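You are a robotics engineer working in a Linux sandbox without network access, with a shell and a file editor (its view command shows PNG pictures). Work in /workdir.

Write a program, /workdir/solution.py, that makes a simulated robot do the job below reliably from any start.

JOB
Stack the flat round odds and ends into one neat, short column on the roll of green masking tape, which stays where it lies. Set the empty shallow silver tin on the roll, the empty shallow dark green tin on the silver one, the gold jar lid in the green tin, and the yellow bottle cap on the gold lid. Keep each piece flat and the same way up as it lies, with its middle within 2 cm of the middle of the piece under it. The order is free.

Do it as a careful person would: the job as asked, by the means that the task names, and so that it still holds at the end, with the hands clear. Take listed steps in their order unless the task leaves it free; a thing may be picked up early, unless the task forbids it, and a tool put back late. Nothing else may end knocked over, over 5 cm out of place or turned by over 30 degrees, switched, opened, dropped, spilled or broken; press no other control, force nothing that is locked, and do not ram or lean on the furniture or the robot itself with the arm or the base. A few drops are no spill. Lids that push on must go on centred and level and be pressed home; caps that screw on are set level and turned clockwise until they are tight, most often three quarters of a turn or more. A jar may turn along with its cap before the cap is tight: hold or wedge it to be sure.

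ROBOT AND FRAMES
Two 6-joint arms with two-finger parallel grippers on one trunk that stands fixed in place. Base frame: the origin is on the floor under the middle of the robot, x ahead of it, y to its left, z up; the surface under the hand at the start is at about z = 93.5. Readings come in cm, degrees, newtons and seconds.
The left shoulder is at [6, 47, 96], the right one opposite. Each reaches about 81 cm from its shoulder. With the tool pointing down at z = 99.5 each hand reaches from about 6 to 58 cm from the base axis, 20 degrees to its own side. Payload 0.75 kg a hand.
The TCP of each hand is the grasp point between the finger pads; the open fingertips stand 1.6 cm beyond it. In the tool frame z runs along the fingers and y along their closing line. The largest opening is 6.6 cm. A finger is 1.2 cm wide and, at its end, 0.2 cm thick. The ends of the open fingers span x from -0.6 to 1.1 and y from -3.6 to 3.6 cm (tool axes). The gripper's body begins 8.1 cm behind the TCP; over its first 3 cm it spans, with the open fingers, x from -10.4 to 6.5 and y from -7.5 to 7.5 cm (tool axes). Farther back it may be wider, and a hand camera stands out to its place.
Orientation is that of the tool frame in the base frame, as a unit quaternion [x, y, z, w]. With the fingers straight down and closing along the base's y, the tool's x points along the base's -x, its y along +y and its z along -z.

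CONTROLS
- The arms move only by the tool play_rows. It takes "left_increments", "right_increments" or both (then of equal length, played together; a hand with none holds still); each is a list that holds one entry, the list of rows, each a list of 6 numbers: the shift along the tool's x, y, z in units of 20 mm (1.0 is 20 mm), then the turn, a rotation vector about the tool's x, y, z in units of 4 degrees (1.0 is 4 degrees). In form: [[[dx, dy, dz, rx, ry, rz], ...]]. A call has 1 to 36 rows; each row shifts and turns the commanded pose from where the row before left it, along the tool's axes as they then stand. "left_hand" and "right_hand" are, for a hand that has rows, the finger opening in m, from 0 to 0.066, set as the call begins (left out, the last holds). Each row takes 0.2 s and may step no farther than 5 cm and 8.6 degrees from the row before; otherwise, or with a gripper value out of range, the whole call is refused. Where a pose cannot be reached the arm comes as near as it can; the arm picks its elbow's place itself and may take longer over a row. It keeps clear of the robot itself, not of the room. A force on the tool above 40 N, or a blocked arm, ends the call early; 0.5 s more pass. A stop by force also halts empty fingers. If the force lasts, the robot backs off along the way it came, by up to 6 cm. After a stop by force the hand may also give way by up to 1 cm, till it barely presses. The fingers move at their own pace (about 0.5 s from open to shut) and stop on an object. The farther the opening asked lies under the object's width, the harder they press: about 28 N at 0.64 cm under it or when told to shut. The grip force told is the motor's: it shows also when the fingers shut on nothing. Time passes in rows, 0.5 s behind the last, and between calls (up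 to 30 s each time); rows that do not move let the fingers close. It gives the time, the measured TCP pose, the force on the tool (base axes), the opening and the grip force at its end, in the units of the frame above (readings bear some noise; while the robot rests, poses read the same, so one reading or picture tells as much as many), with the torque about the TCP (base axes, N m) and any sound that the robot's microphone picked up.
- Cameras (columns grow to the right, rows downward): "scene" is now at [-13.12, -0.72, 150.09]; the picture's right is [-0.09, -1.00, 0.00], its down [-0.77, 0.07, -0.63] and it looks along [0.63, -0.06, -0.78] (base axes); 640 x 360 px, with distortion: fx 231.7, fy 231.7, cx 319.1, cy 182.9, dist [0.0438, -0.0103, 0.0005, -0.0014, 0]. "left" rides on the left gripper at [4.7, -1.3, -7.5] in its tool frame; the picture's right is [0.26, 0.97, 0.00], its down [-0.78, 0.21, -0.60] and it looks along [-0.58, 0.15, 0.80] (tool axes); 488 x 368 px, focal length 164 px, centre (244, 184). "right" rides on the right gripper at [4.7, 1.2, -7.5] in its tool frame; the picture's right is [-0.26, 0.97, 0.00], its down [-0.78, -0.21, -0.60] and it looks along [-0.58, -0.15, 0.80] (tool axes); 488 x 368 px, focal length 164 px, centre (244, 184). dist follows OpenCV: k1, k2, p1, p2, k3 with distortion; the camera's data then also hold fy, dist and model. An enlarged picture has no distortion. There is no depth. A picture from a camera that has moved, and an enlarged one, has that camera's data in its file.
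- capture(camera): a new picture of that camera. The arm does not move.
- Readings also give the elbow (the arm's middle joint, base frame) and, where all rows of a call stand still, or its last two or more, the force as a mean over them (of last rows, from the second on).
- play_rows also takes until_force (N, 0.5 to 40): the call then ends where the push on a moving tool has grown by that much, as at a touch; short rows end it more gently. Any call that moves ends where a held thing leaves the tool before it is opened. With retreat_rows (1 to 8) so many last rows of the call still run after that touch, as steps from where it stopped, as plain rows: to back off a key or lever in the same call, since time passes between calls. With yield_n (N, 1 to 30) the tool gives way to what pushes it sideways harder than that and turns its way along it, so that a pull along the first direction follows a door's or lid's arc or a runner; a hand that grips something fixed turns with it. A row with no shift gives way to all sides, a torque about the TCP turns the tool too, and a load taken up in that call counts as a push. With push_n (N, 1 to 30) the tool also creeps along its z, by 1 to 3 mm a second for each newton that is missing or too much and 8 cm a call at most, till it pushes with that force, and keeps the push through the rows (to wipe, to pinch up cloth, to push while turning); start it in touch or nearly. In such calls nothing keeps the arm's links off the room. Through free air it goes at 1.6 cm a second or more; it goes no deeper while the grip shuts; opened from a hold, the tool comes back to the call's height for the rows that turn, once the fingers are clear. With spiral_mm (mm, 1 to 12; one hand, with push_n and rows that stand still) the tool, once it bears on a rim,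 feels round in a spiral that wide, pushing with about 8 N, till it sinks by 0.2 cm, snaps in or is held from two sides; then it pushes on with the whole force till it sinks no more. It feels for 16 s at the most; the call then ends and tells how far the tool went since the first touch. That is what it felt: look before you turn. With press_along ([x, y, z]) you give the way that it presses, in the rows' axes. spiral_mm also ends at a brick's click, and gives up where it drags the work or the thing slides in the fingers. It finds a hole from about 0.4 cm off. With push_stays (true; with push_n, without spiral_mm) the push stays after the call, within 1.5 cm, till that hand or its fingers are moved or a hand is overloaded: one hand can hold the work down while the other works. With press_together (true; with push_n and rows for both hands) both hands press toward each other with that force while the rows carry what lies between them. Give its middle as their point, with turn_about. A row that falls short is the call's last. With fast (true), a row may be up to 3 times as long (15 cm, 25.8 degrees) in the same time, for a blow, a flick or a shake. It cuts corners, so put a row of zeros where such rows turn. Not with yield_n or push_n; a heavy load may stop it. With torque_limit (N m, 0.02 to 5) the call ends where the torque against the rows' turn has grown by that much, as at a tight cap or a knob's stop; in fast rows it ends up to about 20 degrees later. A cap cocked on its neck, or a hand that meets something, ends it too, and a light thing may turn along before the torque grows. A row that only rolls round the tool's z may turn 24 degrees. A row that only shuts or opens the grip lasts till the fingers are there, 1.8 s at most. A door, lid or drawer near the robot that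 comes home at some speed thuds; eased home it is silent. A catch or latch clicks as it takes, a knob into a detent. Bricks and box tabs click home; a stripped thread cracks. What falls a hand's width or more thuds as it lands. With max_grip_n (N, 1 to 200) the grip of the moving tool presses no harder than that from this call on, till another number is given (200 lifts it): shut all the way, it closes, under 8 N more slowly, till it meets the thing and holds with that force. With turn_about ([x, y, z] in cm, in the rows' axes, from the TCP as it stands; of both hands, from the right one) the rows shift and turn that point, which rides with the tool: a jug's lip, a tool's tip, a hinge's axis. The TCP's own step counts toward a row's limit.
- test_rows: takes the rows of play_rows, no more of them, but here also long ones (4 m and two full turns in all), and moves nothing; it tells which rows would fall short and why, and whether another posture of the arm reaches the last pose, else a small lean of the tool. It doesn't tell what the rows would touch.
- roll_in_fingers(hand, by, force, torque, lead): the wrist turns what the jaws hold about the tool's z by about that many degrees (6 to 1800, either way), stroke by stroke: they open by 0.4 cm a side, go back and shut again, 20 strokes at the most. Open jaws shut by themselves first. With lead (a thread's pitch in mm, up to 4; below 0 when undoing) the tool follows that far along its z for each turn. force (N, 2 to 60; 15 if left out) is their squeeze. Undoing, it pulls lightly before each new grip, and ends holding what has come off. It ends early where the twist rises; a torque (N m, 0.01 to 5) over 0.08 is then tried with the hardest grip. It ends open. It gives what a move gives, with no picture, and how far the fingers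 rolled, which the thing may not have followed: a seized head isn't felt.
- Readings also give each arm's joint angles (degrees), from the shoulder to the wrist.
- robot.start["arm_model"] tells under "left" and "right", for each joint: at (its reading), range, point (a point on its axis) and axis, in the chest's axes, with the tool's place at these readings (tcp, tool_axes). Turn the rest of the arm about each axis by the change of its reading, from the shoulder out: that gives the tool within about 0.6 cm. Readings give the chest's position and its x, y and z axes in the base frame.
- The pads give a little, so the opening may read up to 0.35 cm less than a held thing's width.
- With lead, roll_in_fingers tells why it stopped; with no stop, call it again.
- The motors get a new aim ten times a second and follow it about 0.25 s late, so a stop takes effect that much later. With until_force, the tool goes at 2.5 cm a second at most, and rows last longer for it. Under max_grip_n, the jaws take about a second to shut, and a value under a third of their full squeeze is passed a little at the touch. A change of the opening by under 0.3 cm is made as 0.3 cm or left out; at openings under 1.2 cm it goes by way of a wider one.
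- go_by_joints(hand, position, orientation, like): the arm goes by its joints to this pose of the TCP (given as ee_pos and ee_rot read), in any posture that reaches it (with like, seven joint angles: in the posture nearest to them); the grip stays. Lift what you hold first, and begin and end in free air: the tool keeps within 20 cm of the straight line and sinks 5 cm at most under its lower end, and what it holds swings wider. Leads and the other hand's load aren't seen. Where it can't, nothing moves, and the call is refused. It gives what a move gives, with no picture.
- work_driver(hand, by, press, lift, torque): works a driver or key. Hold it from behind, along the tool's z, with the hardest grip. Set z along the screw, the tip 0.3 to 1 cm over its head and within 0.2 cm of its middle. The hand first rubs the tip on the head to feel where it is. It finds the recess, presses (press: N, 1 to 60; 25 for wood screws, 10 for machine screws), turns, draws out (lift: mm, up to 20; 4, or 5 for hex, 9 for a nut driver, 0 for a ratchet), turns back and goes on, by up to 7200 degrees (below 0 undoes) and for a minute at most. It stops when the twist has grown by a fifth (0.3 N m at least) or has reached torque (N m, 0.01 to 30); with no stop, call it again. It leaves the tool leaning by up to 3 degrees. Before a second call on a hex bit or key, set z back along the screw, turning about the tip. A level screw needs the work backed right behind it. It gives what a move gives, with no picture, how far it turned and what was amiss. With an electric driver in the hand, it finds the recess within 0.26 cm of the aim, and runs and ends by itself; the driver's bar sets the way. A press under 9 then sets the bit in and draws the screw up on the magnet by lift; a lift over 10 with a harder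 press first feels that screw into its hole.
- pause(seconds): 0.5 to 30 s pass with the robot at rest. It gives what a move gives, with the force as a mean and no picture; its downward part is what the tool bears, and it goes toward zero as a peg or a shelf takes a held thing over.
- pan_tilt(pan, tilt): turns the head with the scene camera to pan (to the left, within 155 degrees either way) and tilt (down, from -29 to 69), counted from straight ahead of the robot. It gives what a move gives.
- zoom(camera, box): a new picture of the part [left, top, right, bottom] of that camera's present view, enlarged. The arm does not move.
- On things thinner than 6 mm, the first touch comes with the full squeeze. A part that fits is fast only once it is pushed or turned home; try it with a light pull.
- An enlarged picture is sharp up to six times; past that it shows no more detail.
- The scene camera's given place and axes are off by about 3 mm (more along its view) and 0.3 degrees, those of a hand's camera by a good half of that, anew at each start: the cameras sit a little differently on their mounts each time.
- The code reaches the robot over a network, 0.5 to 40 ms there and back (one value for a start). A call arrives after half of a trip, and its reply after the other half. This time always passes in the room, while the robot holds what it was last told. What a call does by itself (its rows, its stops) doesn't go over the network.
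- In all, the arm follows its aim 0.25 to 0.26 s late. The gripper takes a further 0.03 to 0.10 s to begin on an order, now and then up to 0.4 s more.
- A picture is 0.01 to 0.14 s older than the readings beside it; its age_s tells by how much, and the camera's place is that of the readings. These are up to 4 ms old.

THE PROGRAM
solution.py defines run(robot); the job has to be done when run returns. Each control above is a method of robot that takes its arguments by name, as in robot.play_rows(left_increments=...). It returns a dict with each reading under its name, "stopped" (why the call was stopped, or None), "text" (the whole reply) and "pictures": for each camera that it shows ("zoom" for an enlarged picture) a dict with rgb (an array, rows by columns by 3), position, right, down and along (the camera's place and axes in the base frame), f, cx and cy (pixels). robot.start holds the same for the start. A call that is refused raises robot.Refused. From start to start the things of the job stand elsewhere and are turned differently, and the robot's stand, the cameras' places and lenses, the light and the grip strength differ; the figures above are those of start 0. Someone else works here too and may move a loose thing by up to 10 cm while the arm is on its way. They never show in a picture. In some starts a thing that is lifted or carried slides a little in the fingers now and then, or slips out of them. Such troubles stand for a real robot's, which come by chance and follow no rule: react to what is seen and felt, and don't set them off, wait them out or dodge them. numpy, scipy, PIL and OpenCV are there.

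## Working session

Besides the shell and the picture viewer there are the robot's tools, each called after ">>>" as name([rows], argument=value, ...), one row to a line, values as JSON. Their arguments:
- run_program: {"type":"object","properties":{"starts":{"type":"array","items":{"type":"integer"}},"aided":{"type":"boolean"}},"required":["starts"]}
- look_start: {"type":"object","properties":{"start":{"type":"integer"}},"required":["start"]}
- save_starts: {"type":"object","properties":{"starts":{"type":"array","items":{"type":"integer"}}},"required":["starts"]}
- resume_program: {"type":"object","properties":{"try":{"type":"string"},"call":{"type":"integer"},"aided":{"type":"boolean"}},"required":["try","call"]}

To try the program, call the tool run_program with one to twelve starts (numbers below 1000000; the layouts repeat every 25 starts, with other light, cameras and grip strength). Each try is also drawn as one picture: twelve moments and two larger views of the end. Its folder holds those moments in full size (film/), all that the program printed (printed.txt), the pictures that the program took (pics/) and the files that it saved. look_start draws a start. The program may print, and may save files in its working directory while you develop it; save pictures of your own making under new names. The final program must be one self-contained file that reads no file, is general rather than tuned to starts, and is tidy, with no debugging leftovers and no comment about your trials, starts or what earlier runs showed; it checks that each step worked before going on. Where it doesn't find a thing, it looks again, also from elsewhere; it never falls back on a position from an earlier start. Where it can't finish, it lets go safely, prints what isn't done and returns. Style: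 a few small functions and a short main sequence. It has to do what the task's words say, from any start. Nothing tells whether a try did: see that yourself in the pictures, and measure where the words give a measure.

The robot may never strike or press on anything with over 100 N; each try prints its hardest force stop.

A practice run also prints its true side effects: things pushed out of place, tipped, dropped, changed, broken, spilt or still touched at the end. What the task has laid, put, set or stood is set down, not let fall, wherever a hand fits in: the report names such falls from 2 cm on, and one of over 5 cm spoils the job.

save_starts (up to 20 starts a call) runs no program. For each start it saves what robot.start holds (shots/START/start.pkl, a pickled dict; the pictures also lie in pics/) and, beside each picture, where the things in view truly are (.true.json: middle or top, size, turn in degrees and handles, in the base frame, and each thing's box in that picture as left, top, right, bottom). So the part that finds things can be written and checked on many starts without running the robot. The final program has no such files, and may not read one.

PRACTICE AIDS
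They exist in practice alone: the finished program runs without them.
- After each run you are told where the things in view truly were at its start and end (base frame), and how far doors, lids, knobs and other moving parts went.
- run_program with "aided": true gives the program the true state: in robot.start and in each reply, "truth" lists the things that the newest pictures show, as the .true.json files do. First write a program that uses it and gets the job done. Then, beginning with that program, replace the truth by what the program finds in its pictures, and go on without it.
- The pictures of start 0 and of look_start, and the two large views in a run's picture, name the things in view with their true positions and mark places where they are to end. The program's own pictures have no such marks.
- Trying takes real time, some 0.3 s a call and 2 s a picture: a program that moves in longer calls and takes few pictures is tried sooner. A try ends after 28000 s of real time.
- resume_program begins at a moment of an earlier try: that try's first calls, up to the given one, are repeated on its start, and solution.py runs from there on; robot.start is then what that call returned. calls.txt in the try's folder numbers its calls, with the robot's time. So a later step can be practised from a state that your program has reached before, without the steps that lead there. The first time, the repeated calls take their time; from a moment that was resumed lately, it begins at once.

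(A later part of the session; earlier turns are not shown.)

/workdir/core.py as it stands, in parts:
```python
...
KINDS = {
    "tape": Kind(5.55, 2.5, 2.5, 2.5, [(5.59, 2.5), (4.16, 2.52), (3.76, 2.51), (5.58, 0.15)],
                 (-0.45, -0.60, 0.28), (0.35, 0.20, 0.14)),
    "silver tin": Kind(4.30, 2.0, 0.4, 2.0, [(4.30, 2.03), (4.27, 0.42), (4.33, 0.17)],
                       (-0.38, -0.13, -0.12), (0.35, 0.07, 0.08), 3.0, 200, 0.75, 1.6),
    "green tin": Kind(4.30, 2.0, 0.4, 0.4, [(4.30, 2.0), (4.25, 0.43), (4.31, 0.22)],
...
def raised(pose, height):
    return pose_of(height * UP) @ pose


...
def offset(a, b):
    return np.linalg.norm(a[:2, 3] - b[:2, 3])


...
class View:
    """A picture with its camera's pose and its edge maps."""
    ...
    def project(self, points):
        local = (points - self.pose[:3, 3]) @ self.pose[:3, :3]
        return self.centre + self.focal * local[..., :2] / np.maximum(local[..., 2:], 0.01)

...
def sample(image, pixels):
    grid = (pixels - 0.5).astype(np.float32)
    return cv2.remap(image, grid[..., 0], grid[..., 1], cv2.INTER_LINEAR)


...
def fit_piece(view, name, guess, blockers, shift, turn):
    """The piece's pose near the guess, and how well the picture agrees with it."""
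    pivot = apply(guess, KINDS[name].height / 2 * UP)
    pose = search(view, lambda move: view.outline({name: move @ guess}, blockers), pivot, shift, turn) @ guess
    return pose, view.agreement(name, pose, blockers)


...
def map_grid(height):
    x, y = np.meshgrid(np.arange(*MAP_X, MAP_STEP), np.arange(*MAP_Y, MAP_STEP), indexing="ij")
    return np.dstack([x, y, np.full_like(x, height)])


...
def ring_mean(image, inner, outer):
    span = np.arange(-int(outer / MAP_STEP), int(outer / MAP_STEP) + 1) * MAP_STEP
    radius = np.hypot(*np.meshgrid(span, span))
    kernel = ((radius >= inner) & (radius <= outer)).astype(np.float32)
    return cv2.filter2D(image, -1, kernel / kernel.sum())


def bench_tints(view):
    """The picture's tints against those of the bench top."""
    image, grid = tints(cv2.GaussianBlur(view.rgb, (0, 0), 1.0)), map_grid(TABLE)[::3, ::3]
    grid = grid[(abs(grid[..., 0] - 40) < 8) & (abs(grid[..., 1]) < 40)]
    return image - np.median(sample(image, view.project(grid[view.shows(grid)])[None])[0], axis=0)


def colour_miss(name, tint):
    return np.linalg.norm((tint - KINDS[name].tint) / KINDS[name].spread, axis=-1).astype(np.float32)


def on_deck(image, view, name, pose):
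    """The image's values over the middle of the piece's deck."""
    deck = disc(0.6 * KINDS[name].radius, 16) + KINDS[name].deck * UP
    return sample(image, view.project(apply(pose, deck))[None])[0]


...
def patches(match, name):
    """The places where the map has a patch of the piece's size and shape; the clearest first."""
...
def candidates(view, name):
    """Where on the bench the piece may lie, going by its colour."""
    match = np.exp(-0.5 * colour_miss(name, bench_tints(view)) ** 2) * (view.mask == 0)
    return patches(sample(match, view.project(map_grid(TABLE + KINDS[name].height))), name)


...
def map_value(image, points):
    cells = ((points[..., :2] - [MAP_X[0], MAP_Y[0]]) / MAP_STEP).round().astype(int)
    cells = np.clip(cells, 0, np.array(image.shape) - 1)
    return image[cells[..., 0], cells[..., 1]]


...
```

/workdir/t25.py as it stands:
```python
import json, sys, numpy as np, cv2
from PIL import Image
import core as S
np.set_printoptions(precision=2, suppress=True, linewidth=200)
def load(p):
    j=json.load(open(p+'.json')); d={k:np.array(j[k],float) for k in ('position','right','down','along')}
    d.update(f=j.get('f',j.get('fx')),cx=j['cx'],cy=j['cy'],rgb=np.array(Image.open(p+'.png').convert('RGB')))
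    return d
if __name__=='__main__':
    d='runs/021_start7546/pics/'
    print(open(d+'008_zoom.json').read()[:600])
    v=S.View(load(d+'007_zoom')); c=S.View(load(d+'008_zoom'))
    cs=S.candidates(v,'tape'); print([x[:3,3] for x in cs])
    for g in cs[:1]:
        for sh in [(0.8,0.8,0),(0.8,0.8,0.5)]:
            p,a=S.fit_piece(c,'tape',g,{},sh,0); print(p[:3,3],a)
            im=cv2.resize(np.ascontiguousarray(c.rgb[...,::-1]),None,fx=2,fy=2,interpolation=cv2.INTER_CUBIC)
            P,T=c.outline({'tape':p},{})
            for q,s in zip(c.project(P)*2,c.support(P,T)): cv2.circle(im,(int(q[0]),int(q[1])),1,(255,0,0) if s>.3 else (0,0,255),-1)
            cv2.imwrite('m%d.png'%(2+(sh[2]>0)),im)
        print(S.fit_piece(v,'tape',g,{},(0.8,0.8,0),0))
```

>>> run_program(starts=[8013,8046,8074,8109,8131,8168,8195,8217,8239,8272,8298,8315])

```text
start 8013: the program ran to its end; ended at 214 s after 167 calls; force stops 0; side effects: none; picture: runs/029_start8013/film.png
truly, at the start (base frame, cm): tin of key leads middle [38.9, 27.2, 94.5], turned 31.0 degrees; masking tape middle [42.0, 0.0, 94.7], turned -90.0 degrees; green tin middle [33.7, -21.6, 94.5], turned 69.0 degrees; lid middle [33.0, 8.0, 94.2], turned -90.0 degrees; lid middle [33.0, -8.0, 94.1], turned -90.0 degrees; kitchen scale tare button middle [53.4, 22.5, 95.4], slid to -0.0 (shut 0.0, open 0.2); loose bare key middle [50.5, -17.3, 97.3], turned -90.0 degrees; mixing cup middle [57.0, 11.0, 97.8], turned -90.0 degrees; loose bare key middle [53.8, -17.3, 97.3], turned -90.0 degrees; key cradle middle [53.8, -18.5, 95.1], turned -90.0 degrees; loose bare key middle [57.1, -17.3, 97.3], turned -90.0 degrees; kitchen scale middle [62.0, 28.0, 94.4], turned -90.0 degrees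; glue pot switch middle [61.4, -6.7, 98.2], turned to -14.0 degrees (shut -14.0, open 14.0); jar of glue pearls middle [68.4, 12.5, 98.9], turned 18.0 degrees; polishing rag middle [36.2, 54.5, 93.8], its own corners [[25.1, 63.2, 93.8], [27.8, 43.5, 94.1], [47.3, 46.1, 93.9], [45.0, 65.4, 93.8]], 100% lying open; sanding block middle [55.0, 48.0, 95.0], turned -10.0 degrees
truly, at the end (base frame, cm): tin of key leads middle [42.0, 0.1, 97.0], turned 14.0 degrees; masking tape middle [42.0, 0.0, 94.7], turned -90.0 degrees; green tin middle [41.9, 0.1, 99.0], turned 89.0 degrees; lid middle [41.7, -0.1, 99.1], turned -87.0 degrees; lid middle [42.0, -0.1, 100.5], turned -93.0 degrees; polishing rag middle [36.2, 54.5, 93.8], its own corners [[25.1, 63.2, 93.8], [27.8, 43.5, 94.1], [47.3, 46.1, 93.9], [45.0, 65.4, 93.8]], 100% lying open; sanding block middle [55.0, 48.0, 95.0], turned -10.0 degrees; white keytop middle [60.0, -50.0, 95.6], turned -90.0 degrees; white keytop middle [60.0, -53.5, 95.6], turned -90.0 degrees; white keytop middle [60.0, -57.0, 95.6], turned -90.0 degrees; white keytop middle [60.0, -60.5, 95.6], turned -90.0 degrees; white keytop middle [60.0, -64.0, 95.6], turned -90.0 degrees; white keytop middle [60.0, -67.5, 95.6], turned -90.0 degrees; loose bare key middle [50.5, -17.3, 97.3], turned -90.0 degrees; keytop rack middle [59.7, -64.0, 95.0], turned -90.0 degrees; white keytop middle [60.0, -71.0, 95.6], turned -90.0 degrees
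truly, parts that move: kitchen scale tare button slides from 0 (shut) to 2 (open) mm: -0 at the start, -0 to -0 on the way, -0 at the end; glue pot switch turns from -14 (shut) to 14 (open) degrees: -14 at the start, -14 to -14 on the way, -14 at the end; jacket thermometer needle turns from 0 (shut) to 270 (open) degrees: 0 at the start, 0 to 0 on the way, 0 at the end
Looking again: the silver tin has been moved
The column is complete.

start 8046: the program ran to its end; ended at 209 s after 159 calls; force stops 0; side effects: none; picture: runs/029_start8046/film.png
truly, at the start (base frame, cm): tin of key leads middle [44.7, 28.7, 94.5], turned 126.0 degrees; masking tape middle [47.0, 5.0, 94.7], turned -90.0 degrees; green tin middle [44.3, -13.6, 94.5], turned 81.0 degrees; lid middle [38.0, 13.0, 94.2], turned -90.0 degrees; lid middle [38.0, -3.0, 94.1], turned -90.0 degrees; loose bare key middle [55.5, -12.3, 97.3], turned -90.0 degrees; kitchen scale tare button middle [58.4, 27.5, 95.4], slid to -0.0 (shut 0.0, open 0.2); loose bare key middle [58.8, -12.3, 97.3], turned -90.0 degrees; mixing cup middle [62.0, 16.0, 97.8], turned -90.0 degrees; key cradle middle [58.8, -13.5, 95.1], turned -90.0 degrees; loose bare key middle [62.1, -12.3, 97.3], turned -90.0 degrees; glue pot switch middle [66.4, -1.7, 98.2], turned to -14.0 degrees (shut -14.0, open 14.0); kitchen scale middle [67.0, 33.0, 94.4], turned -90.0 degrees; polishing rag middle [41.2, 59.5, 93.8], its own corners [[30.1, 68.2, 93.8], [32.8, 48.5, 94.1], [52.3, 51.1, 93.9], [50.0, 70.4, 93.8]], 100% lying open; jar of glue pearls middle [72.0, 17.8, 98.9], turned -103.0 degrees
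truly, at the end (base frame, cm): tin of key leads middle [47.1, 5.0, 97.0], turned 108.0 degrees; masking tape middle [47.0, 5.0, 94.7], turned -90.0 degrees; green tin middle [47.4, 5.0, 99.0], turned 91.0 degrees; lid middle [47.2, 5.0, 99.1], turned -95.0 degrees; lid middle [47.2, 4.8, 100.5], turned -88.0 degrees; polishing rag middle [41.2, 59.5, 93.8], its own corners [[30.1, 68.2, 93.8], [32.8, 48.5, 94.1], [52.3, 51.1, 93.9], [50.0, 70.4, 93.8]], 100% lying open; sanding block middle [60.0, 53.0, 95.0], turned -10.0 degrees; white keytop middle [65.0, -48.5, 95.6], turned -90.0 degrees; white keytop middle [65.0, -45.0, 95.6], turned -90.0 degrees; white keytop middle [65.0, -52.0, 95.6], turned -90.0 degrees; white keytop middle [65.0, -55.5, 95.6], turned -90.0 degrees; white keytop middle [65.0, -59.0, 95.6], turned -90.0 degrees; white keytop middle [65.0, -62.5, 95.6], turned -90.0 degrees; keytop rack middle [64.7, -59.0, 95.0], turned -90.0 degrees; white keytop middle [65.0, -66.0, 95.6], turned -90.0 degrees
truly, parts that move: kitchen scale tare button slides from 0 (shut) to 2 (open) mm: -0 at the start, -0 to -0 on the way, -0 at the end; glue pot switch turns from -14 (shut) to 14 (open) degrees: -14 at the start, -14 to -14 on the way, -14 at the end
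The column is complete.

start 8074: the program ran to its end; ended at 206 s after 159 calls; force stops 0; side effects: none; picture: runs/029_start8074/film.png
truly, at the start (base frame, cm): tin of key leads middle [34.6, 28.7, 94.5], turned 62.0 degrees; masking tape middle [42.0, 0.0, 94.7], turned -90.0 degrees; green tin middle [32.6, -27.5, 94.5], turned -10.0 degrees; lid middle [33.0, 8.0, 94.2], turned -90.0 degrees; lid middle [33.0, -8.0, 94.1], turned -90.0 degrees; loose bare key middle [50.5, -17.3, 97.3], turned -90.0 degrees; kitchen scale tare button middle [53.4, 22.5, 95.4], slid to -0.0 (shut 0.0, open 0.2); loose bare key middle [53.8, -17.3, 97.3], turned -90.0 degrees; mixing cup middle [57.0, 11.0, 97.8], turned -90.0 degrees; key cradle middle [53.8, -18.5, 95.1], turned -90.0 degrees; loose bare key middle [57.1, -17.3, 97.3], turned -90.0 degrees; glue pot switch middle [61.4, -6.7, 98.2], turned to -14.0 degrees (shut -14.0, open 14.0); kitchen scale middle [62.0, 28.0, 94.4], turned -90.0 degrees; jar of glue pearls middle [68.4, 8.4, 98.9], turned 25.0 degrees
truly, at the end (base frame, cm): tin of key leads middle [41.8, -0.3, 97.0], turned 43.0 degrees; masking tape middle [42.0, -0.1, 94.7], turned -90.0 degrees; green tin middle [41.7, 0.1, 99.0], turned 23.0 degrees; lid middle [41.6, 0.0, 99.1], turned -87.0 degrees; lid middle [41.9, 0.0, 100.5], turned -90.0 degrees; polishing rag middle [36.2, 54.5, 93.8], its own corners [[25.1, 63.2, 93.8], [27.8, 43.5, 94.1], [47.3, 46.1, 93.9], [45.0, 65.4, 93.8]], 100% lying open; sanding block middle [55.0, 48.0, 95.0], turned -10.0 degrees; white keytop middle [60.0, -50.0, 95.6], turned -90.0 degrees; white keytop middle [60.0, -53.5, 95.6], turned -90.0 degrees; white keytop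 middle [60.0, -57.0, 95.6], turned -90.0 degrees; white keytop middle [60.0, -60.5, 95.6], turned -90.0 degrees; white keytop middle [60.0, -64.0, 95.6], turned -90.0 degrees; white keytop middle [60.0, -67.5, 95.6], turned -90.0 degrees; loose bare key middle [50.5, -17.3, 97.3], turned -90.0 degrees; keytop rack middle [59.7, -64.0, 95.0], turned -90.0 degrees; loose bare key middle [53.8, -17.3, 97.3], turned -90.0 degrees
truly, parts that move: kitchen scale tare button slides from 0 (shut) to 2 (open) mm: -0 at the start, -0 to -0 on the way, -0 at the end; glue pot switch turns from -14 (shut) to 14 (open) degrees: -14 at the start, -14 to -14 on the way, -14 at the end
Looking again: the green tin is not where it was
The column is complete.

start 8109: the program ran to its end; ended at 219 s after 165 calls; force stops 0; side effects: none; picture: runs/029_start8109/film.png
truly, at the start (base frame, cm): tin of key leads middle [51.5, 21.6, 94.5], turned 25.0 degrees; masking tape middle [52.0, 0.0, 94.7], turned -90.0 degrees; green tin middle [43.0, -27.4, 94.5], turned 2.0 degrees; lid middle [43.0, 8.0, 94.2], turned -90.0 degrees; lid middle [43.0, -8.0, 94.1], turned -90.0 degrees; polishing rag middle [46.2, 54.5, 93.8], its own corners [[35.1, 63.2, 93.8], [37.8, 43.5, 94.1], [57.3, 46.1, 93.9], [55.0, 65.4, 93.8]], 100% lying open; loose bare key middle [60.5, -17.3, 97.3], turned -90.0 degrees; loose bare key middle [63.8, -17.3, 97.3], turned -90.0 degrees; key cradle middle [63.8, -18.5, 95.1], turned -90.0 degrees; loose bare key middle [67.1, -17.3, 97.3], turned -90.0 degrees
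truly, at the end (base frame, cm): tin of key leads middle [51.8, -0.1, 97.0], turned -1.0 degrees; masking tape middle [52.0, 0.0, 94.7], turned -90.0 degrees; green tin middle [51.9, 0.1, 99.0], turned 14.0 degrees; lid middle [52.0, 0.2, 99.1], turned -69.0 degrees; lid middle [52.1, 0.0, 100.5], turned -90.0 degrees; polishing rag middle [46.2, 54.5, 93.8], its own corners [[35.1, 63.2, 93.8], [37.8, 43.5, 94.1], [57.3, 46.1, 93.9], [55.0, 65.4, 93.8]], 100% lying open; sanding block middle [65.0, 48.0, 95.0], turned -10.0 degrees; white keytop middle [70.0, -50.0, 95.6], turned -90.0 degrees; white keytop middle [70.0, -53.5, 95.6], turned -90.0 degrees; white keytop middle [70.0, -57.0, 95.6], turned -90.0 degrees
truly, parts that move: glue pot switch turns from -14 (shut) to 14 (open) degrees: -14 at the start, -14 to -14 on the way, -14 at the end
The column is complete.

start 8131: the program ran to its end; ended at 211 s after 162 calls; force stops 0; side effects: none; picture: runs/029_start8131/film.png
truly, at the start (base frame, cm): tin of key leads middle [47.8, 21.6, 94.5], turned -49.0 degrees; masking tape middle [52.0, 0.0, 94.7], turned -90.0 degrees; green tin middle [48.1, -26.5, 94.5], turned -47.0 degrees; lid middle [43.0, 8.0, 94.2], turned -90.0 degrees; lid middle [43.0, -8.0, 94.1], turned -90.0 degrees; polishing rag middle [46.2, 54.5, 93.8], its own corners [[35.1, 63.2, 93.8], [37.8, 43.5, 94.1], [57.3, 46.1, 93.9], [54.9, 65.5, 93.8]], 100% lying open; loose bare key middle [60.5, -17.3, 97.3], turned -90.0 degrees; loose bare key middle [63.8, -17.3, 97.3], turned -90.0 degrees; key cradle middle [63.8, -18.5, 95.1], turned -90.0 degrees; sanding block middle [65.0, 48.0, 95.0], turned -10.0 degrees; loose bare key middle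 [67.1, -17.3, 97.3], turned -90.0 degrees; safety goggles middle [75.6, 91.0, 99.7], turned -70.0 degrees
truly, at the end (base frame, cm): tin of key leads middle [52.1, 0.4, 97.0], turned -70.0 degrees; masking tape middle [52.0, 0.0, 94.7], turned -90.0 degrees; green tin middle [52.4, 0.4, 99.0], turned -34.0 degrees; lid middle [52.7, 0.2, 99.1], turned -73.0 degrees; lid middle [53.0, 0.4, 100.5], turned -105.0 degrees; polishing rag middle [46.2, 54.5, 93.8], its own corners [[35.1, 63.2, 93.8], [37.8, 43.5, 94.1], [57.3, 46.1, 93.9], [54.9, 65.5, 93.8]], 100% lying open; sanding block middle [65.0, 48.0, 95.0], turned -10.0 degrees; white keytop middle [70.0, -50.0, 95.6], turned -90.0 degrees; white keytop middle [70.0, -53.5, 95.6], turned -90.0 degrees; white keytop middle [70.0, -57.0, 95.6], turned -90.0 degrees
truly, parts that move: glue pot switch turns from -14 (shut) to 14 (open) degrees: -14 at the start, -14 to -14 on the way, -14 at the end; kitchen scale tare button slides from 0 (shut) to 2 (open) mm: -0 at the start, -0 to -0 on the way, -0 at the end
The column is complete.

start 8168: the program ran to its end; ended at 212 s after 165 calls; force stops 0; side effects: none; picture: runs/029_start8168/film.png
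truly, at the start (base frame, cm): tin of key leads middle [44.5, 45.6, 94.5], turned -28.0 degrees; masking tape middle [47.0, 15.0, 94.7], turned -90.0 degrees; green tin middle [42.8, -10.6, 94.5], turned 23.0 degrees; lid middle [38.0, 23.0, 94.2], turned -90.0 degrees; lid middle [38.0, 7.0, 94.1], turned -90.0 degrees; kitchen scale tare button middle [58.4, 37.5, 95.4], slid to -0.0 (shut 0.0, open 0.2); mixing cup middle [62.0, 26.0, 97.8], turned -90.0 degrees; white keytop middle [65.0, -45.5, 95.6], turned -90.0 degrees; white keytop middle [65.0, -49.0, 95.6], turned -90.0 degrees; white keytop middle [65.0, -42.0, 95.6], turned -90.0 degrees; white keytop middle [65.0, -52.5, 95.6], turned -90.0 degrees; white keytop middle [65.0, -38.5, 95.6], turned -90.0 degrees; white keytop middle [65.0, -56.0, 95.6], turned -90.0 degrees; loose bare key middle [55.5, -2.3, 97.3], turned -90.0 degrees; white keytop middle [65.0, -59.5, 95.6], turned -90.0 degrees; white keytop middle [65.0, -35.0, 95.6], turned -90.0 degrees
truly, at the end (base frame, cm): tin of key leads middle [47.0, 15.1, 97.0], turned -45.0 degrees; masking tape middle [47.0, 15.0, 94.7], turned -90.0 degrees; green tin middle [47.1, 15.2, 99.0], turned 59.0 degrees; lid middle [47.1, 15.2, 99.1], turned -90.0 degrees; lid middle [47.2, 15.1, 100.5], turned -77.0 degrees; polishing rag middle [41.2, 69.5, 93.8], its own corners [[30.1, 78.2, 93.8], [32.8, 58.5, 94.1], [52.3, 61.1, 93.9], [49.9, 80.5, 93.8]], 100% lying open; white keytop middle [65.0, -45.5, 95.6], turned -90.0 degrees; white keytop middle [65.0, -49.0, 95.6], turned -90.0 degrees; white keytop middle [65.0, -42.0, 95.6], turned -90.0 degrees; white keytop middle [65.0, -52.5, 95.6], turned -90.0 degrees; white keytop middle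 [65.0, -38.5, 95.6], turned -90.0 degrees; white keytop middle [65.0, -56.0, 95.6], turned -90.0 degrees; sanding block middle [60.0, 63.0, 95.0], turned -10.0 degrees; white keytop middle [65.0, -59.5, 95.6], turned -90.0 degrees; white keytop middle [65.0, -35.0, 95.6], turned -90.0 degrees; keytop rack middle [64.7, -49.0, 95.0], turned -90.0 degrees
truly, parts that move: kitchen scale tare button slides from 0 (shut) to 2 (open) mm: -0 at the start, -0 to -0 on the way, -0 at the end; glue pot switch turns from -14 (shut) to 14 (open) degrees: -14 at the start, -14 to -14 on the way, -14 at the end
Looking again: the silver tin is not where it was
The column is complete.

start 8195: the program ran to its end; ended at 193 s after 150 calls; force stops 0; side effects: none; picture: runs/029_start8195/film.png
truly, at the start (base frame, cm): tin of key leads middle [38.4, 28.8, 94.5], turned 44.0 degrees; masking tape middle [42.0, 0.0, 94.7], turned -90.0 degrees; green tin middle [37.4, -18.9, 94.5], turned -155.0 degrees; lid middle [33.0, 8.0, 94.2], turned -90.0 degrees; lid middle [33.0, -8.0, 94.1], turned -90.0 degrees; loose bare key middle [50.5, -17.3, 97.3], turned -90.0 degrees; kitchen scale tare button middle [53.4, 22.5, 95.4], slid to -0.0 (shut 0.0, open 0.2); loose bare key middle [53.8, -17.3, 97.3], turned -90.0 degrees; mixing cup middle [57.0, 11.0, 97.8], turned -90.0 degrees; key cradle middle [53.8, -18.5, 95.1], turned -90.0 degrees; loose bare key middle [57.1, -17.3, 97.3], turned -90.0 degrees; glue pot switch middle [61.4, -6.7, 98.2], turned to -14.0 degrees (shut -14.0, open 14.0); kitchen scale middle [62.0, 28.0, 94.4], turned -90.0 degrees; polishing rag middle [36.2, 54.5, 93.8], its own corners [[25.1, 63.2, 93.8], [27.8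, 43.5, 94.1], [47.3, 46.1, 93.9], [45.0, 65.4, 93.8]], 100% lying open; sanding block middle [55.0, 48.0, 95.0], turned -10.0 degrees
truly, at the end (base frame, cm): tin of key leads middle [42.1, -0.1, 97.0], turned 25.0 degrees; masking tape middle [42.0, 0.0, 94.7], turned -90.0 degrees; green tin middle [42.0, -0.4, 99.0], turned -149.0 degrees; lid middle [42.2, -0.3, 99.1], turned -86.0 degrees; lid middle [42.4, -0.2, 100.5], turned -97.0 degrees; polishing rag middle [36.2, 54.5, 93.8], its own corners [[25.1, 63.2, 93.8], [27.8, 43.5, 94.1], [47.3, 46.1, 93.9], [45.0, 65.4, 93.8]], 100% lying open; sanding block middle [55.0, 48.0, 95.0], turned -10.0 degrees; white keytop middle [60.0, -50.0, 95.6], turned -90.0 degrees; white keytop middle [60.0, -53.5, 95.6], turned -90.0 degrees; white keytop middle [60.0, -57.0, 95.6], turned -90.0 degrees; white keytop middle [60.0, -60.5, 95.6], turned -90.0 degrees; white keytop middle [60.0, -64.0, 95.6], turned -90.0 degrees; white keytop middle [60.0, -67.5, 95.6], turned -90.0 degrees; loose bare key middle [50.5, -17.3, 97.3], turned -90.0 degrees; keytop rack middle [59.7, -64.0, 95.0], turned -90.0 degrees; white keytop middle [60.0, -71.0, 95.6], turned -90.0 degrees
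truly, parts that move: kitchen scale tare button slides from 0 (shut) to 2 (open) mm: -0 at the start, -0 to -0 on the way, -0 at the end; glue pot switch turns from -14 (shut) to 14 (open) degrees: -14 at the start, -14 to -14 on the way, -14 at the end
The column is complete.

start 8217: the program ran to its end; ended at 193 s after 154 calls; force stops 0; side effects: none; picture: runs/029_start8217/film.png
truly, at the start (base frame, cm): tin of key leads middle [35.4, 43.6, 94.5], turned -136.0 degrees; masking tape middle [47.0, 20.0, 94.7], turned -90.0 degrees; green tin middle [32.9, 2.7, 94.5], turned -94.0 degrees; lid middle [38.0, 28.0, 94.2], turned -90.0 degrees; lid middle [38.0, 12.0, 94.1], turned -90.0 degrees; kitchen scale tare button middle [58.4, 42.5, 95.4], slid to -0.0 (shut 0.0, open 0.2); mixing cup middle [62.0, 31.0, 97.8], turned -90.0 degrees; kitchen scale middle [67.0, 48.0, 94.4], turned -90.0 degrees; white keytop middle [65.0, -47.5, 95.6], turned -90.0 degrees; white keytop middle [65.0, -44.0, 95.6], turned -90.0 degrees; white keytop middle [65.0, -51.0, 95.6], turned -90.0 degrees; white keytop middle [65.0, -40.5, 95.6], turned -90.0 degrees; white keytop middle [65.0, -54.5, 95.6], turned -90.0 degrees; white keytop middle [65.0, -37.0, 95.6], turned -90.0 degrees; white keytop middle [65.0, -58.0, 95.6], turned -90.0 degrees; white keytop middle [65.0, -33.5, 95.6], turned -90.0 degrees
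truly, at the end (base frame, cm): tin of key leads middle [47.2, 19.9, 97.0], turned -162.0 degrees; masking tape middle [47.0, 20.0, 94.7], turned -90.0 degrees; green tin middle [47.1, 19.7, 99.0], turned -65.0 degrees; lid middle [47.0, 19.6, 99.1], turned -93.0 degrees; lid middle [47.2, 19.4, 100.5], turned -79.0 degrees; polishing rag middle [41.2, 74.5, 93.8], its own corners [[30.1, 83.2, 93.8], [32.8, 63.5, 94.1], [52.3, 66.1, 93.9], [49.9, 85.5, 93.8]], 100% lying open; white keytop middle [65.0, -47.5, 95.6], turned -90.0 degrees; white keytop middle [65.0, -44.0, 95.6], turned -90.0 degrees; white keytop middle [65.0, -51.0, 95.6], turned -90.0 degrees; white keytop middle [65.0, -40.5, 95.6], turned -90.0 degrees; white keytop middle [65.0, -54.5, 95.6], turned -90.0 degrees; mixing cup middle [62.0, 31.0, 97.8], turned -90.0 degrees; white keytop middle [65.0, -37.0, 95.6], turned -90.0 degrees; white keytop middle [65.0, -58.0, 95.6], turned -90.0 degrees; white keytop middle [65.0, -33.5, 95.6], turned -90.0 degrees; keytop rack middle [64.7, -44.0, 95.0], turned -90.0 degrees
truly, parts that move: kitchen scale tare button slides from 0 (shut) to 2 (open) mm: -0 at the start, -0 to -0 on the way, -0 at the end; glue pot switch turns from -14 (shut) to 14 (open) degrees: -14 at the start, -14 to -14 on the way, -14 at the end
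The column is complete.

start 8239: the program ran to its end; ended at 213 s after 162 calls; force stops 0; side effects: none; picture: runs/029_start8239/film.png
truly, at the start (base frame, cm): tin of key leads middle [45.1, 35.4, 94.5], turned -96.0 degrees; masking tape middle [47.0, 15.0, 94.7], turned -90.0 degrees; green tin middle [37.8, -12.4, 94.5], turned 29.0 degrees; lid middle [38.0, 23.0, 94.2], turned -90.0 degrees; lid middle [38.0, 7.0, 94.1], turned -90.0 degrees; kitchen scale tare button middle [58.4, 37.5, 95.4], slid to -0.0 (shut 0.0, open 0.2); mixing cup middle [62.0, 26.0, 97.8], turned -90.0 degrees; kitchen scale middle [67.0, 43.0, 94.4], turned -90.0 degrees; white keytop middle [65.0, -49.0, 95.6], turned -90.0 degrees; white keytop middle [65.0, -45.5, 95.6], turned -90.0 degrees; white keytop middle [65.0, -52.5, 95.6], turned -90.0 degrees; white keytop middle [65.0, -42.0, 95.6], turned -90.0 degrees; polishing rag middle [41.2, 69.5, 93.8], its own corners [[30.1, 78.2, 93.8], [32.8, 58.5, 94.1], [52.3, 61.1, 93.9], [49.9, 80.5, 93.8]], 100% lying open; white keytop middle [65.0, -38.5, 95.6], turned -90.0 degrees; white keytop middle [65.0, -56.0, 95.6], turned -90.0 degrees; sanding block middle [60.0, 63.0, 95.0], turned -10.0 degrees
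truly, at the end (base frame, cm): tin of key leads middle [47.2, 15.0, 97.0], turned -115.0 degrees; masking tape middle [47.0, 15.0, 94.7], turned -90.0 degrees; green tin middle [46.9, 14.6, 99.0], turned 51.0 degrees; lid middle [46.8, 14.8, 99.1], turned -92.0 degrees; lid middle [47.0, 14.8, 100.5], turned -77.0 degrees; polishing rag middle [41.2, 69.5, 93.8], its own corners [[30.1, 78.2, 93.8], [32.8, 58.5, 94.1], [52.3, 61.1, 93.9], [49.9, 80.5, 93.8]], 100% lying open; white keytop middle [65.0, -49.0, 95.6], turned -90.0 degrees; white keytop middle [65.0, -45.5, 95.6], turned -90.0 degrees; white keytop middle [65.0, -52.5, 95.6], turned -90.0 degrees; white keytop middle [65.0, -42.0, 95.6], turned -90.0 degrees; white keytop middle [65.0, -38.5, 95.6], turned -90.0 degrees; white keytop middle [65.0, -56.0, 95.6], turned -90.0 degrees; sanding block middle [60.0, 63.0, 95.0], turned -10.0 degrees; white keytop middle [65.0, -59.5, 95.6], turned -90.0 degrees; white keytop middle [65.0, -35.0, 95.6], turned -90.0 degrees; keytop rack middle [64.7, -49.0, 95.0], turned -90.0 degrees
truly, parts that move: kitchen scale tare button slides from 0 (shut) to 2 (open) mm: -0 at the start, -0 to -0 on the way, -0 at the end; glue pot switch turns from -14 (shut) to 14 (open) degrees: -14 at the start, -14 to -14 on the way, -14 at the end
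The column is complete.

start 8272: the program ran to its end; ended at 196 s after 150 calls; force stops 0; side effects: none; picture: runs/029_start8272/film.png
truly, at the start (base frame, cm): tin of key leads middle [35.3, 23.7, 94.5], turned -143.0 degrees; masking tape middle [42.0, 0.0, 94.7], turned -90.0 degrees; green tin middle [28.1, -20.6, 94.5], turned -108.0 degrees; lid middle [33.0, 8.0, 94.2], turned -90.0 degrees; lid middle [33.0, -8.0, 94.1], turned -90.0 degrees; loose bare key middle [50.5, -17.3, 97.3], turned -90.0 degrees; loose bare key middle [53.8, -17.3, 97.3], turned -90.0 degrees; key cradle middle [53.8, -18.5, 95.1], turned -90.0 degrees; kitchen scale tare button middle [53.4, 22.5, 95.4], slid to -0.0 (shut 0.0, open 0.2); mixing cup middle [57.0, 11.0, 97.8], turned -90.0 degrees; loose bare key middle [57.1, -17.3, 97.3], turned -90.0 degrees; glue pot switch middle [61.4, -6.7, 98.2], turned to -14.0 degrees (shut -14.0, open 14.0); kitchen scale middle [62.0, 28.0, 94.4], turned -90.0 degrees; jar of glue pearls middle [67.3, 10.8, 98.9], turned 99.0 degrees; electric glue pot middle [70.7, -5.0, 99.7], turned -90.0 degrees
truly, at the end (base frame, cm): tin of key leads middle [42.0, -0.1, 97.0], turned -165.0 degrees; masking tape middle [42.0, 0.0, 94.7], turned -90.0 degrees; green tin middle [41.8, -0.2, 99.0], turned -101.0 degrees; lid middle [41.9, -0.1, 99.1], turned -88.0 degrees; lid middle [42.0, -0.1, 100.5], turned -95.0 degrees; polishing rag middle [36.2, 54.5, 93.8], its own corners [[25.1, 63.2, 93.8], [27.8, 43.5, 94.1], [47.3, 46.1, 93.9], [44.9, 65.5, 93.8]], 100% lying open; sanding block middle [55.0, 48.0, 95.0], turned -10.0 degrees; white keytop middle [60.0, -50.0, 95.6], turned -90.0 degrees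; white keytop middle [60.0, -53.5, 95.6], turned -90.0 degrees; white keytop middle [60.0, -57.0, 95.6], turned -90.0 degrees; white keytop middle [60.0, -60.5, 95.6], turned -90.0 degrees; white keytop middle [60.0, -64.0, 95.6], turned -90.0 degrees; white keytop middle [60.0, -67.5, 95.6], turned -90.0 degrees; loose bare key middle [50.5, -17.3, 97.3], turned -90.0 degrees; keytop rack middle [59.7, -64.0, 95.0], turned -90.0 degrees; white keytop middle [60.0, -71.0, 95.6], turned -90.0 degrees
truly, parts that move: kitchen scale tare button slides from 0 (shut) to 2 (open) mm: -0 at the start, -0 to -0 on the way, -0 at the end; glue pot switch turns from -14 (shut) to 14 (open) degrees: -14 at the start, -14 to -14 on the way, -14 at the end
The column is complete.

start 8298: the program ran to its end; ended at 192 s after 149 calls; force stops 0; side effects: none; picture: runs/029_start8298/film.png
truly, at the start (base frame, cm): tin of key leads middle [33.7, 37.0, 94.5], turned -178.0 degrees; masking tape middle [47.0, 20.0, 94.7], turned -90.0 degrees; green tin middle [46.3, -5.9, 94.5], turned -104.0 degrees; lid middle [38.0, 28.0, 94.2], turned -90.0 degrees; lid middle [38.0, 12.0, 94.1], turned -90.0 degrees; kitchen scale tare button middle [58.4, 42.5, 95.4], slid to -0.0 (shut 0.0, open 0.2); mixing cup middle [62.0, 31.0, 97.8], turned -90.0 degrees; polishing rag middle [41.2, 74.5, 93.8], its own corners [[30.1, 83.2, 93.8], [32.8, 63.5, 94.1], [52.3, 66.1, 93.9], [49.9, 85.5, 93.8]], 100% lying open; white keytop middle [65.0, -47.5, 95.6], turned -90.0 degrees; white keytop middle [65.0, -44.0, 95.6], turned -90.0 degrees; kitchen scale middle [67.0, 48.0, 94.4], turned -90.0 degrees; white keytop middle [65.0, -51.0, 95.6], turned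 -90.0 degrees; white keytop middle [65.0, -40.5, 95.6], turned -90.0 degrees; white keytop middle [65.0, -54.5, 95.6], turned -90.0 degrees; white keytop middle [65.0, -37.0, 95.6], turned -90.0 degrees; white keytop middle [65.0, -58.0, 95.6], turned -90.0 degrees
truly, at the end (base frame, cm): tin of key leads middle [46.8, 20.0, 97.0], turned 158.0 degrees; masking tape middle [47.0, 20.0, 94.7], turned -90.0 degrees; green tin middle [46.8, 20.1, 99.0], turned -83.0 degrees; lid middle [46.8, 20.0, 99.1], turned -92.0 degrees; lid middle [47.0, 19.9, 100.5], turned -75.0 degrees; kitchen scale tare button middle [58.4, 42.5, 95.4], slid to -0.0 (shut 0.0, open 0.2); polishing rag middle [41.2, 74.5, 93.8], its own corners [[30.1, 83.2, 93.8], [32.8, 63.5, 94.1], [52.3, 66.1, 93.9], [49.9, 85.5, 93.8]], 100% lying open; white keytop middle [65.0, -47.5, 95.6], turned -90.0 degrees; white keytop middle [65.0, -44.0, 95.6], turned -90.0 degrees; white keytop middle [65.0, -51.0, 95.6], turned -90.0 degrees; white keytop middle [65.0, -40.5, 95.6], turned -90.0 degrees; white keytop middle [65.0, -54.5, 95.6], turned -90.0 degrees; white keytop middle [65.0, -37.0, 95.6], turned -90.0 degrees; mixing cup middle [62.0, 31.0, 97.8], turned -90.0 degrees; white keytop middle [65.0, -58.0, 95.6], turned -90.0 degrees; white keytop middle [65.0, -33.5, 95.6], turned -90.0 degrees
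truly, parts that move: kitchen scale tare button slides from 0 (shut) to 2 (open) mm: -0 at the start, -0 to -0 on the way, -0 at the end; glue pot switch turns from -14 (shut) to 14 (open) degrees: -14 at the start, -14 to -14 on the way, -14 at the end
The column is complete.

start 8315: the program ran to its end; ended at 208 s after 156 calls; force stops 0; side effects: none; picture: runs/029_start8315/film.png
truly, at the start (base frame, cm): tin of key leads middle [44.2, 24.4, 94.5], turned -3.0 degrees; masking tape middle [52.0, 0.0, 94.7], turned -90.0 degrees; green tin middle [52.1, -20.2, 94.5], turned -88.0 degrees; lid middle [43.0, 8.0, 94.2], turned -90.0 degrees; lid middle [43.0, -8.0, 94.1], turned -90.0 degrees; loose bare key middle [60.5, -17.3, 97.3], turned -90.0 degrees; mixing cup middle [67.0, 11.0, 97.8], turned -90.0 degrees; loose bare key middle [63.8, -17.3, 97.3], turned -90.0 degrees; key cradle middle [63.8, -18.5, 95.1], turned -90.0 degrees; loose bare key middle [67.1, -17.3, 97.3], turned -90.0 degrees; polishing rag middle [46.2, 54.5, 93.8], its own corners [[35.1, 63.2, 93.8], [37.8, 43.5, 94.1], [57.3, 46.1, 93.9], [55.0, 65.4, 93.8]], 100% lying open
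truly, at the end (base frame, cm): tin of key leads middle [52.0, -0.1, 97.0], turned -11.0 degrees; masking tape middle [52.0, 0.0, 94.7], turned -90.0 degrees; green tin middle [52.4, 0.0, 99.0], turned -78.0 degrees; lid middle [52.2, -0.2, 99.1], turned -73.0 degrees; lid middle [52.5, 0.0, 100.5], turned -102.0 degrees; polishing rag middle [46.2, 54.5, 93.8], its own corners [[35.1, 63.2, 93.8], [37.8, 43.5, 94.1], [57.3, 46.1, 93.9], [55.0, 65.4, 93.8]], 100% lying open; sanding block middle [65.0, 48.0, 95.0], turned -10.0 degrees; white keytop middle [70.0, -50.0, 95.6], turned -90.0 degrees; white keytop middle [70.0, -53.5, 95.6], turned -90.0 degrees; white keytop middle [70.0, -57.0, 95.6], turned -90.0 degrees
truly, parts that move: glue pot switch turns from -14 (shut) to 14 (open) degrees: -14 at the start, -14 to -14 on the way, -14 at the end; kitchen scale tare button slides from 0 (shut) to 2 (open) mm: -0 at the start, -0 to -0 on the way, -0 at the end
The column is complete.
```

```bash
cd /workdir && cat > t28.py <<'E'
import glob, re, os, numpy as np
from multiprocessing import Pool
import core as S
from t25 import load
np.set_printoptions(precision=2, suppress=True, linewidth=200)
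def one(d):
    try: v=S.View(load(d+'/pics/007_zoom')); c=S.View(load(d+'/pics/008_zoom'))
    except Exception: return None
    cs=S.candidates(v,'tape')
    if not cs: return None
    q,b=S.fit_piece(c,'tape',cs[0],{},0.9,0); rise=S.TABLE-q[2,3]
    v.pose=S.raised(v.pose,rise); things={'tape':S.raised(q,rise)}; out={}
    T=S.bench_tints(v)
    for n in S.COLUMN:
        match=np.exp(-0.5*S.colour_miss(n,T)**2); m=S.sample(match,v.project(S.map_grid(S.TABLE+S.KINDS[n].height))); r=S.KINDS[n].radius
        sc=S.ring_mean(m,4.3 if n=='tape' else 0,r-0.2)-0.7*S.ring_mean(m,r+1,r+2.5)
        cand=S.patches(m,n)
        if n=='tape': out[n]=(S.map_value(sc,cand[0][:3,3]),b,0,0,0); continue
        fits=sorted([(*S.fit_piece(v,n,g,things,(0.8,0.8,0),0)[::-1],i,g) for i,g in enumerate(cand) if all(S.offset(g,p)>S.KINDS[k].radius for k,p in things.items())],key=lambda f:-f[0])
        if not fits: out[n]=(0,0,0,9,9); continue
        a,p,i,g=fits[0]; things[n]=p
        tint=np.median(S.on_deck(T,v,n,p),axis=0)
        out[n]=(S.map_value(sc,g[:3,3]),a,fits[1][0] if len(fits)>1 else 0,i,float(S.colour_miss(n,tint)))
    return d.split('start')[1],out
ds={}
for d in sorted(glob.glob('runs/*_start*')):
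    if os.path.exists(d+'/pics/008_zoom.png') and os.path.exists(d+'/pics/006_scene.png'): ds[d.split('start')[1]]=d
R=[r for r in Pool(2).map(one,list(ds.values())) if r]
print(len(R),'starts; columns: patch score (>0.15), agreement (>0.42), best rival, rank, colour miss')
for n in S.COLUMN:
    A=np.array([r[1][n] for r in R]); print(f'{n:11}','min',A.min(0),'mean',A.mean(0),'sd',A.std(0),'max',A.max(0))
E
python3 t28.py
```

```text
59 starts; columns: patch score (>0.15), agreement (>0.42), best rival, rank, colour miss
tape        min [0.77 0.75 0.   0.   0.  ] mean [0.81 0.78 0.   0.   0.  ] sd [0.01 0.01 0.   0.   0.  ] max [0.83 0.8  0.   0.   0.  ]
silver tin  min [0.7  0.62 0.2  0.   0.11] mean [0.75 0.67 0.35 0.   0.47] sd [0.02 0.02 0.07 0.   0.18] max [0.79 0.73 0.46 0.   0.87]
green tin   min [0.72 0.67 0.   0.   0.28] mean [0.82 0.74 0.11 0.   0.36] sd [0.03 0.03 0.16 0.   0.04] max [0.87 0.8  0.39 0.   0.47]
jar lid     min [0.78 0.73 0.   0.   0.12] mean [0.86 0.77 0.19 0.   0.31] sd [0.03 0.02 0.1  0.   0.1 ] max [0.91 0.8  0.31 0.   0.53]
bottle cap  min [0.65 0.72 0.   0.   0.05] mean [0.81 0.77 0.   0.   0.58] sd [0.04 0.02 0.   0.   0.2 ] max [0.88 0.81 0.   0.   0.88]
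```

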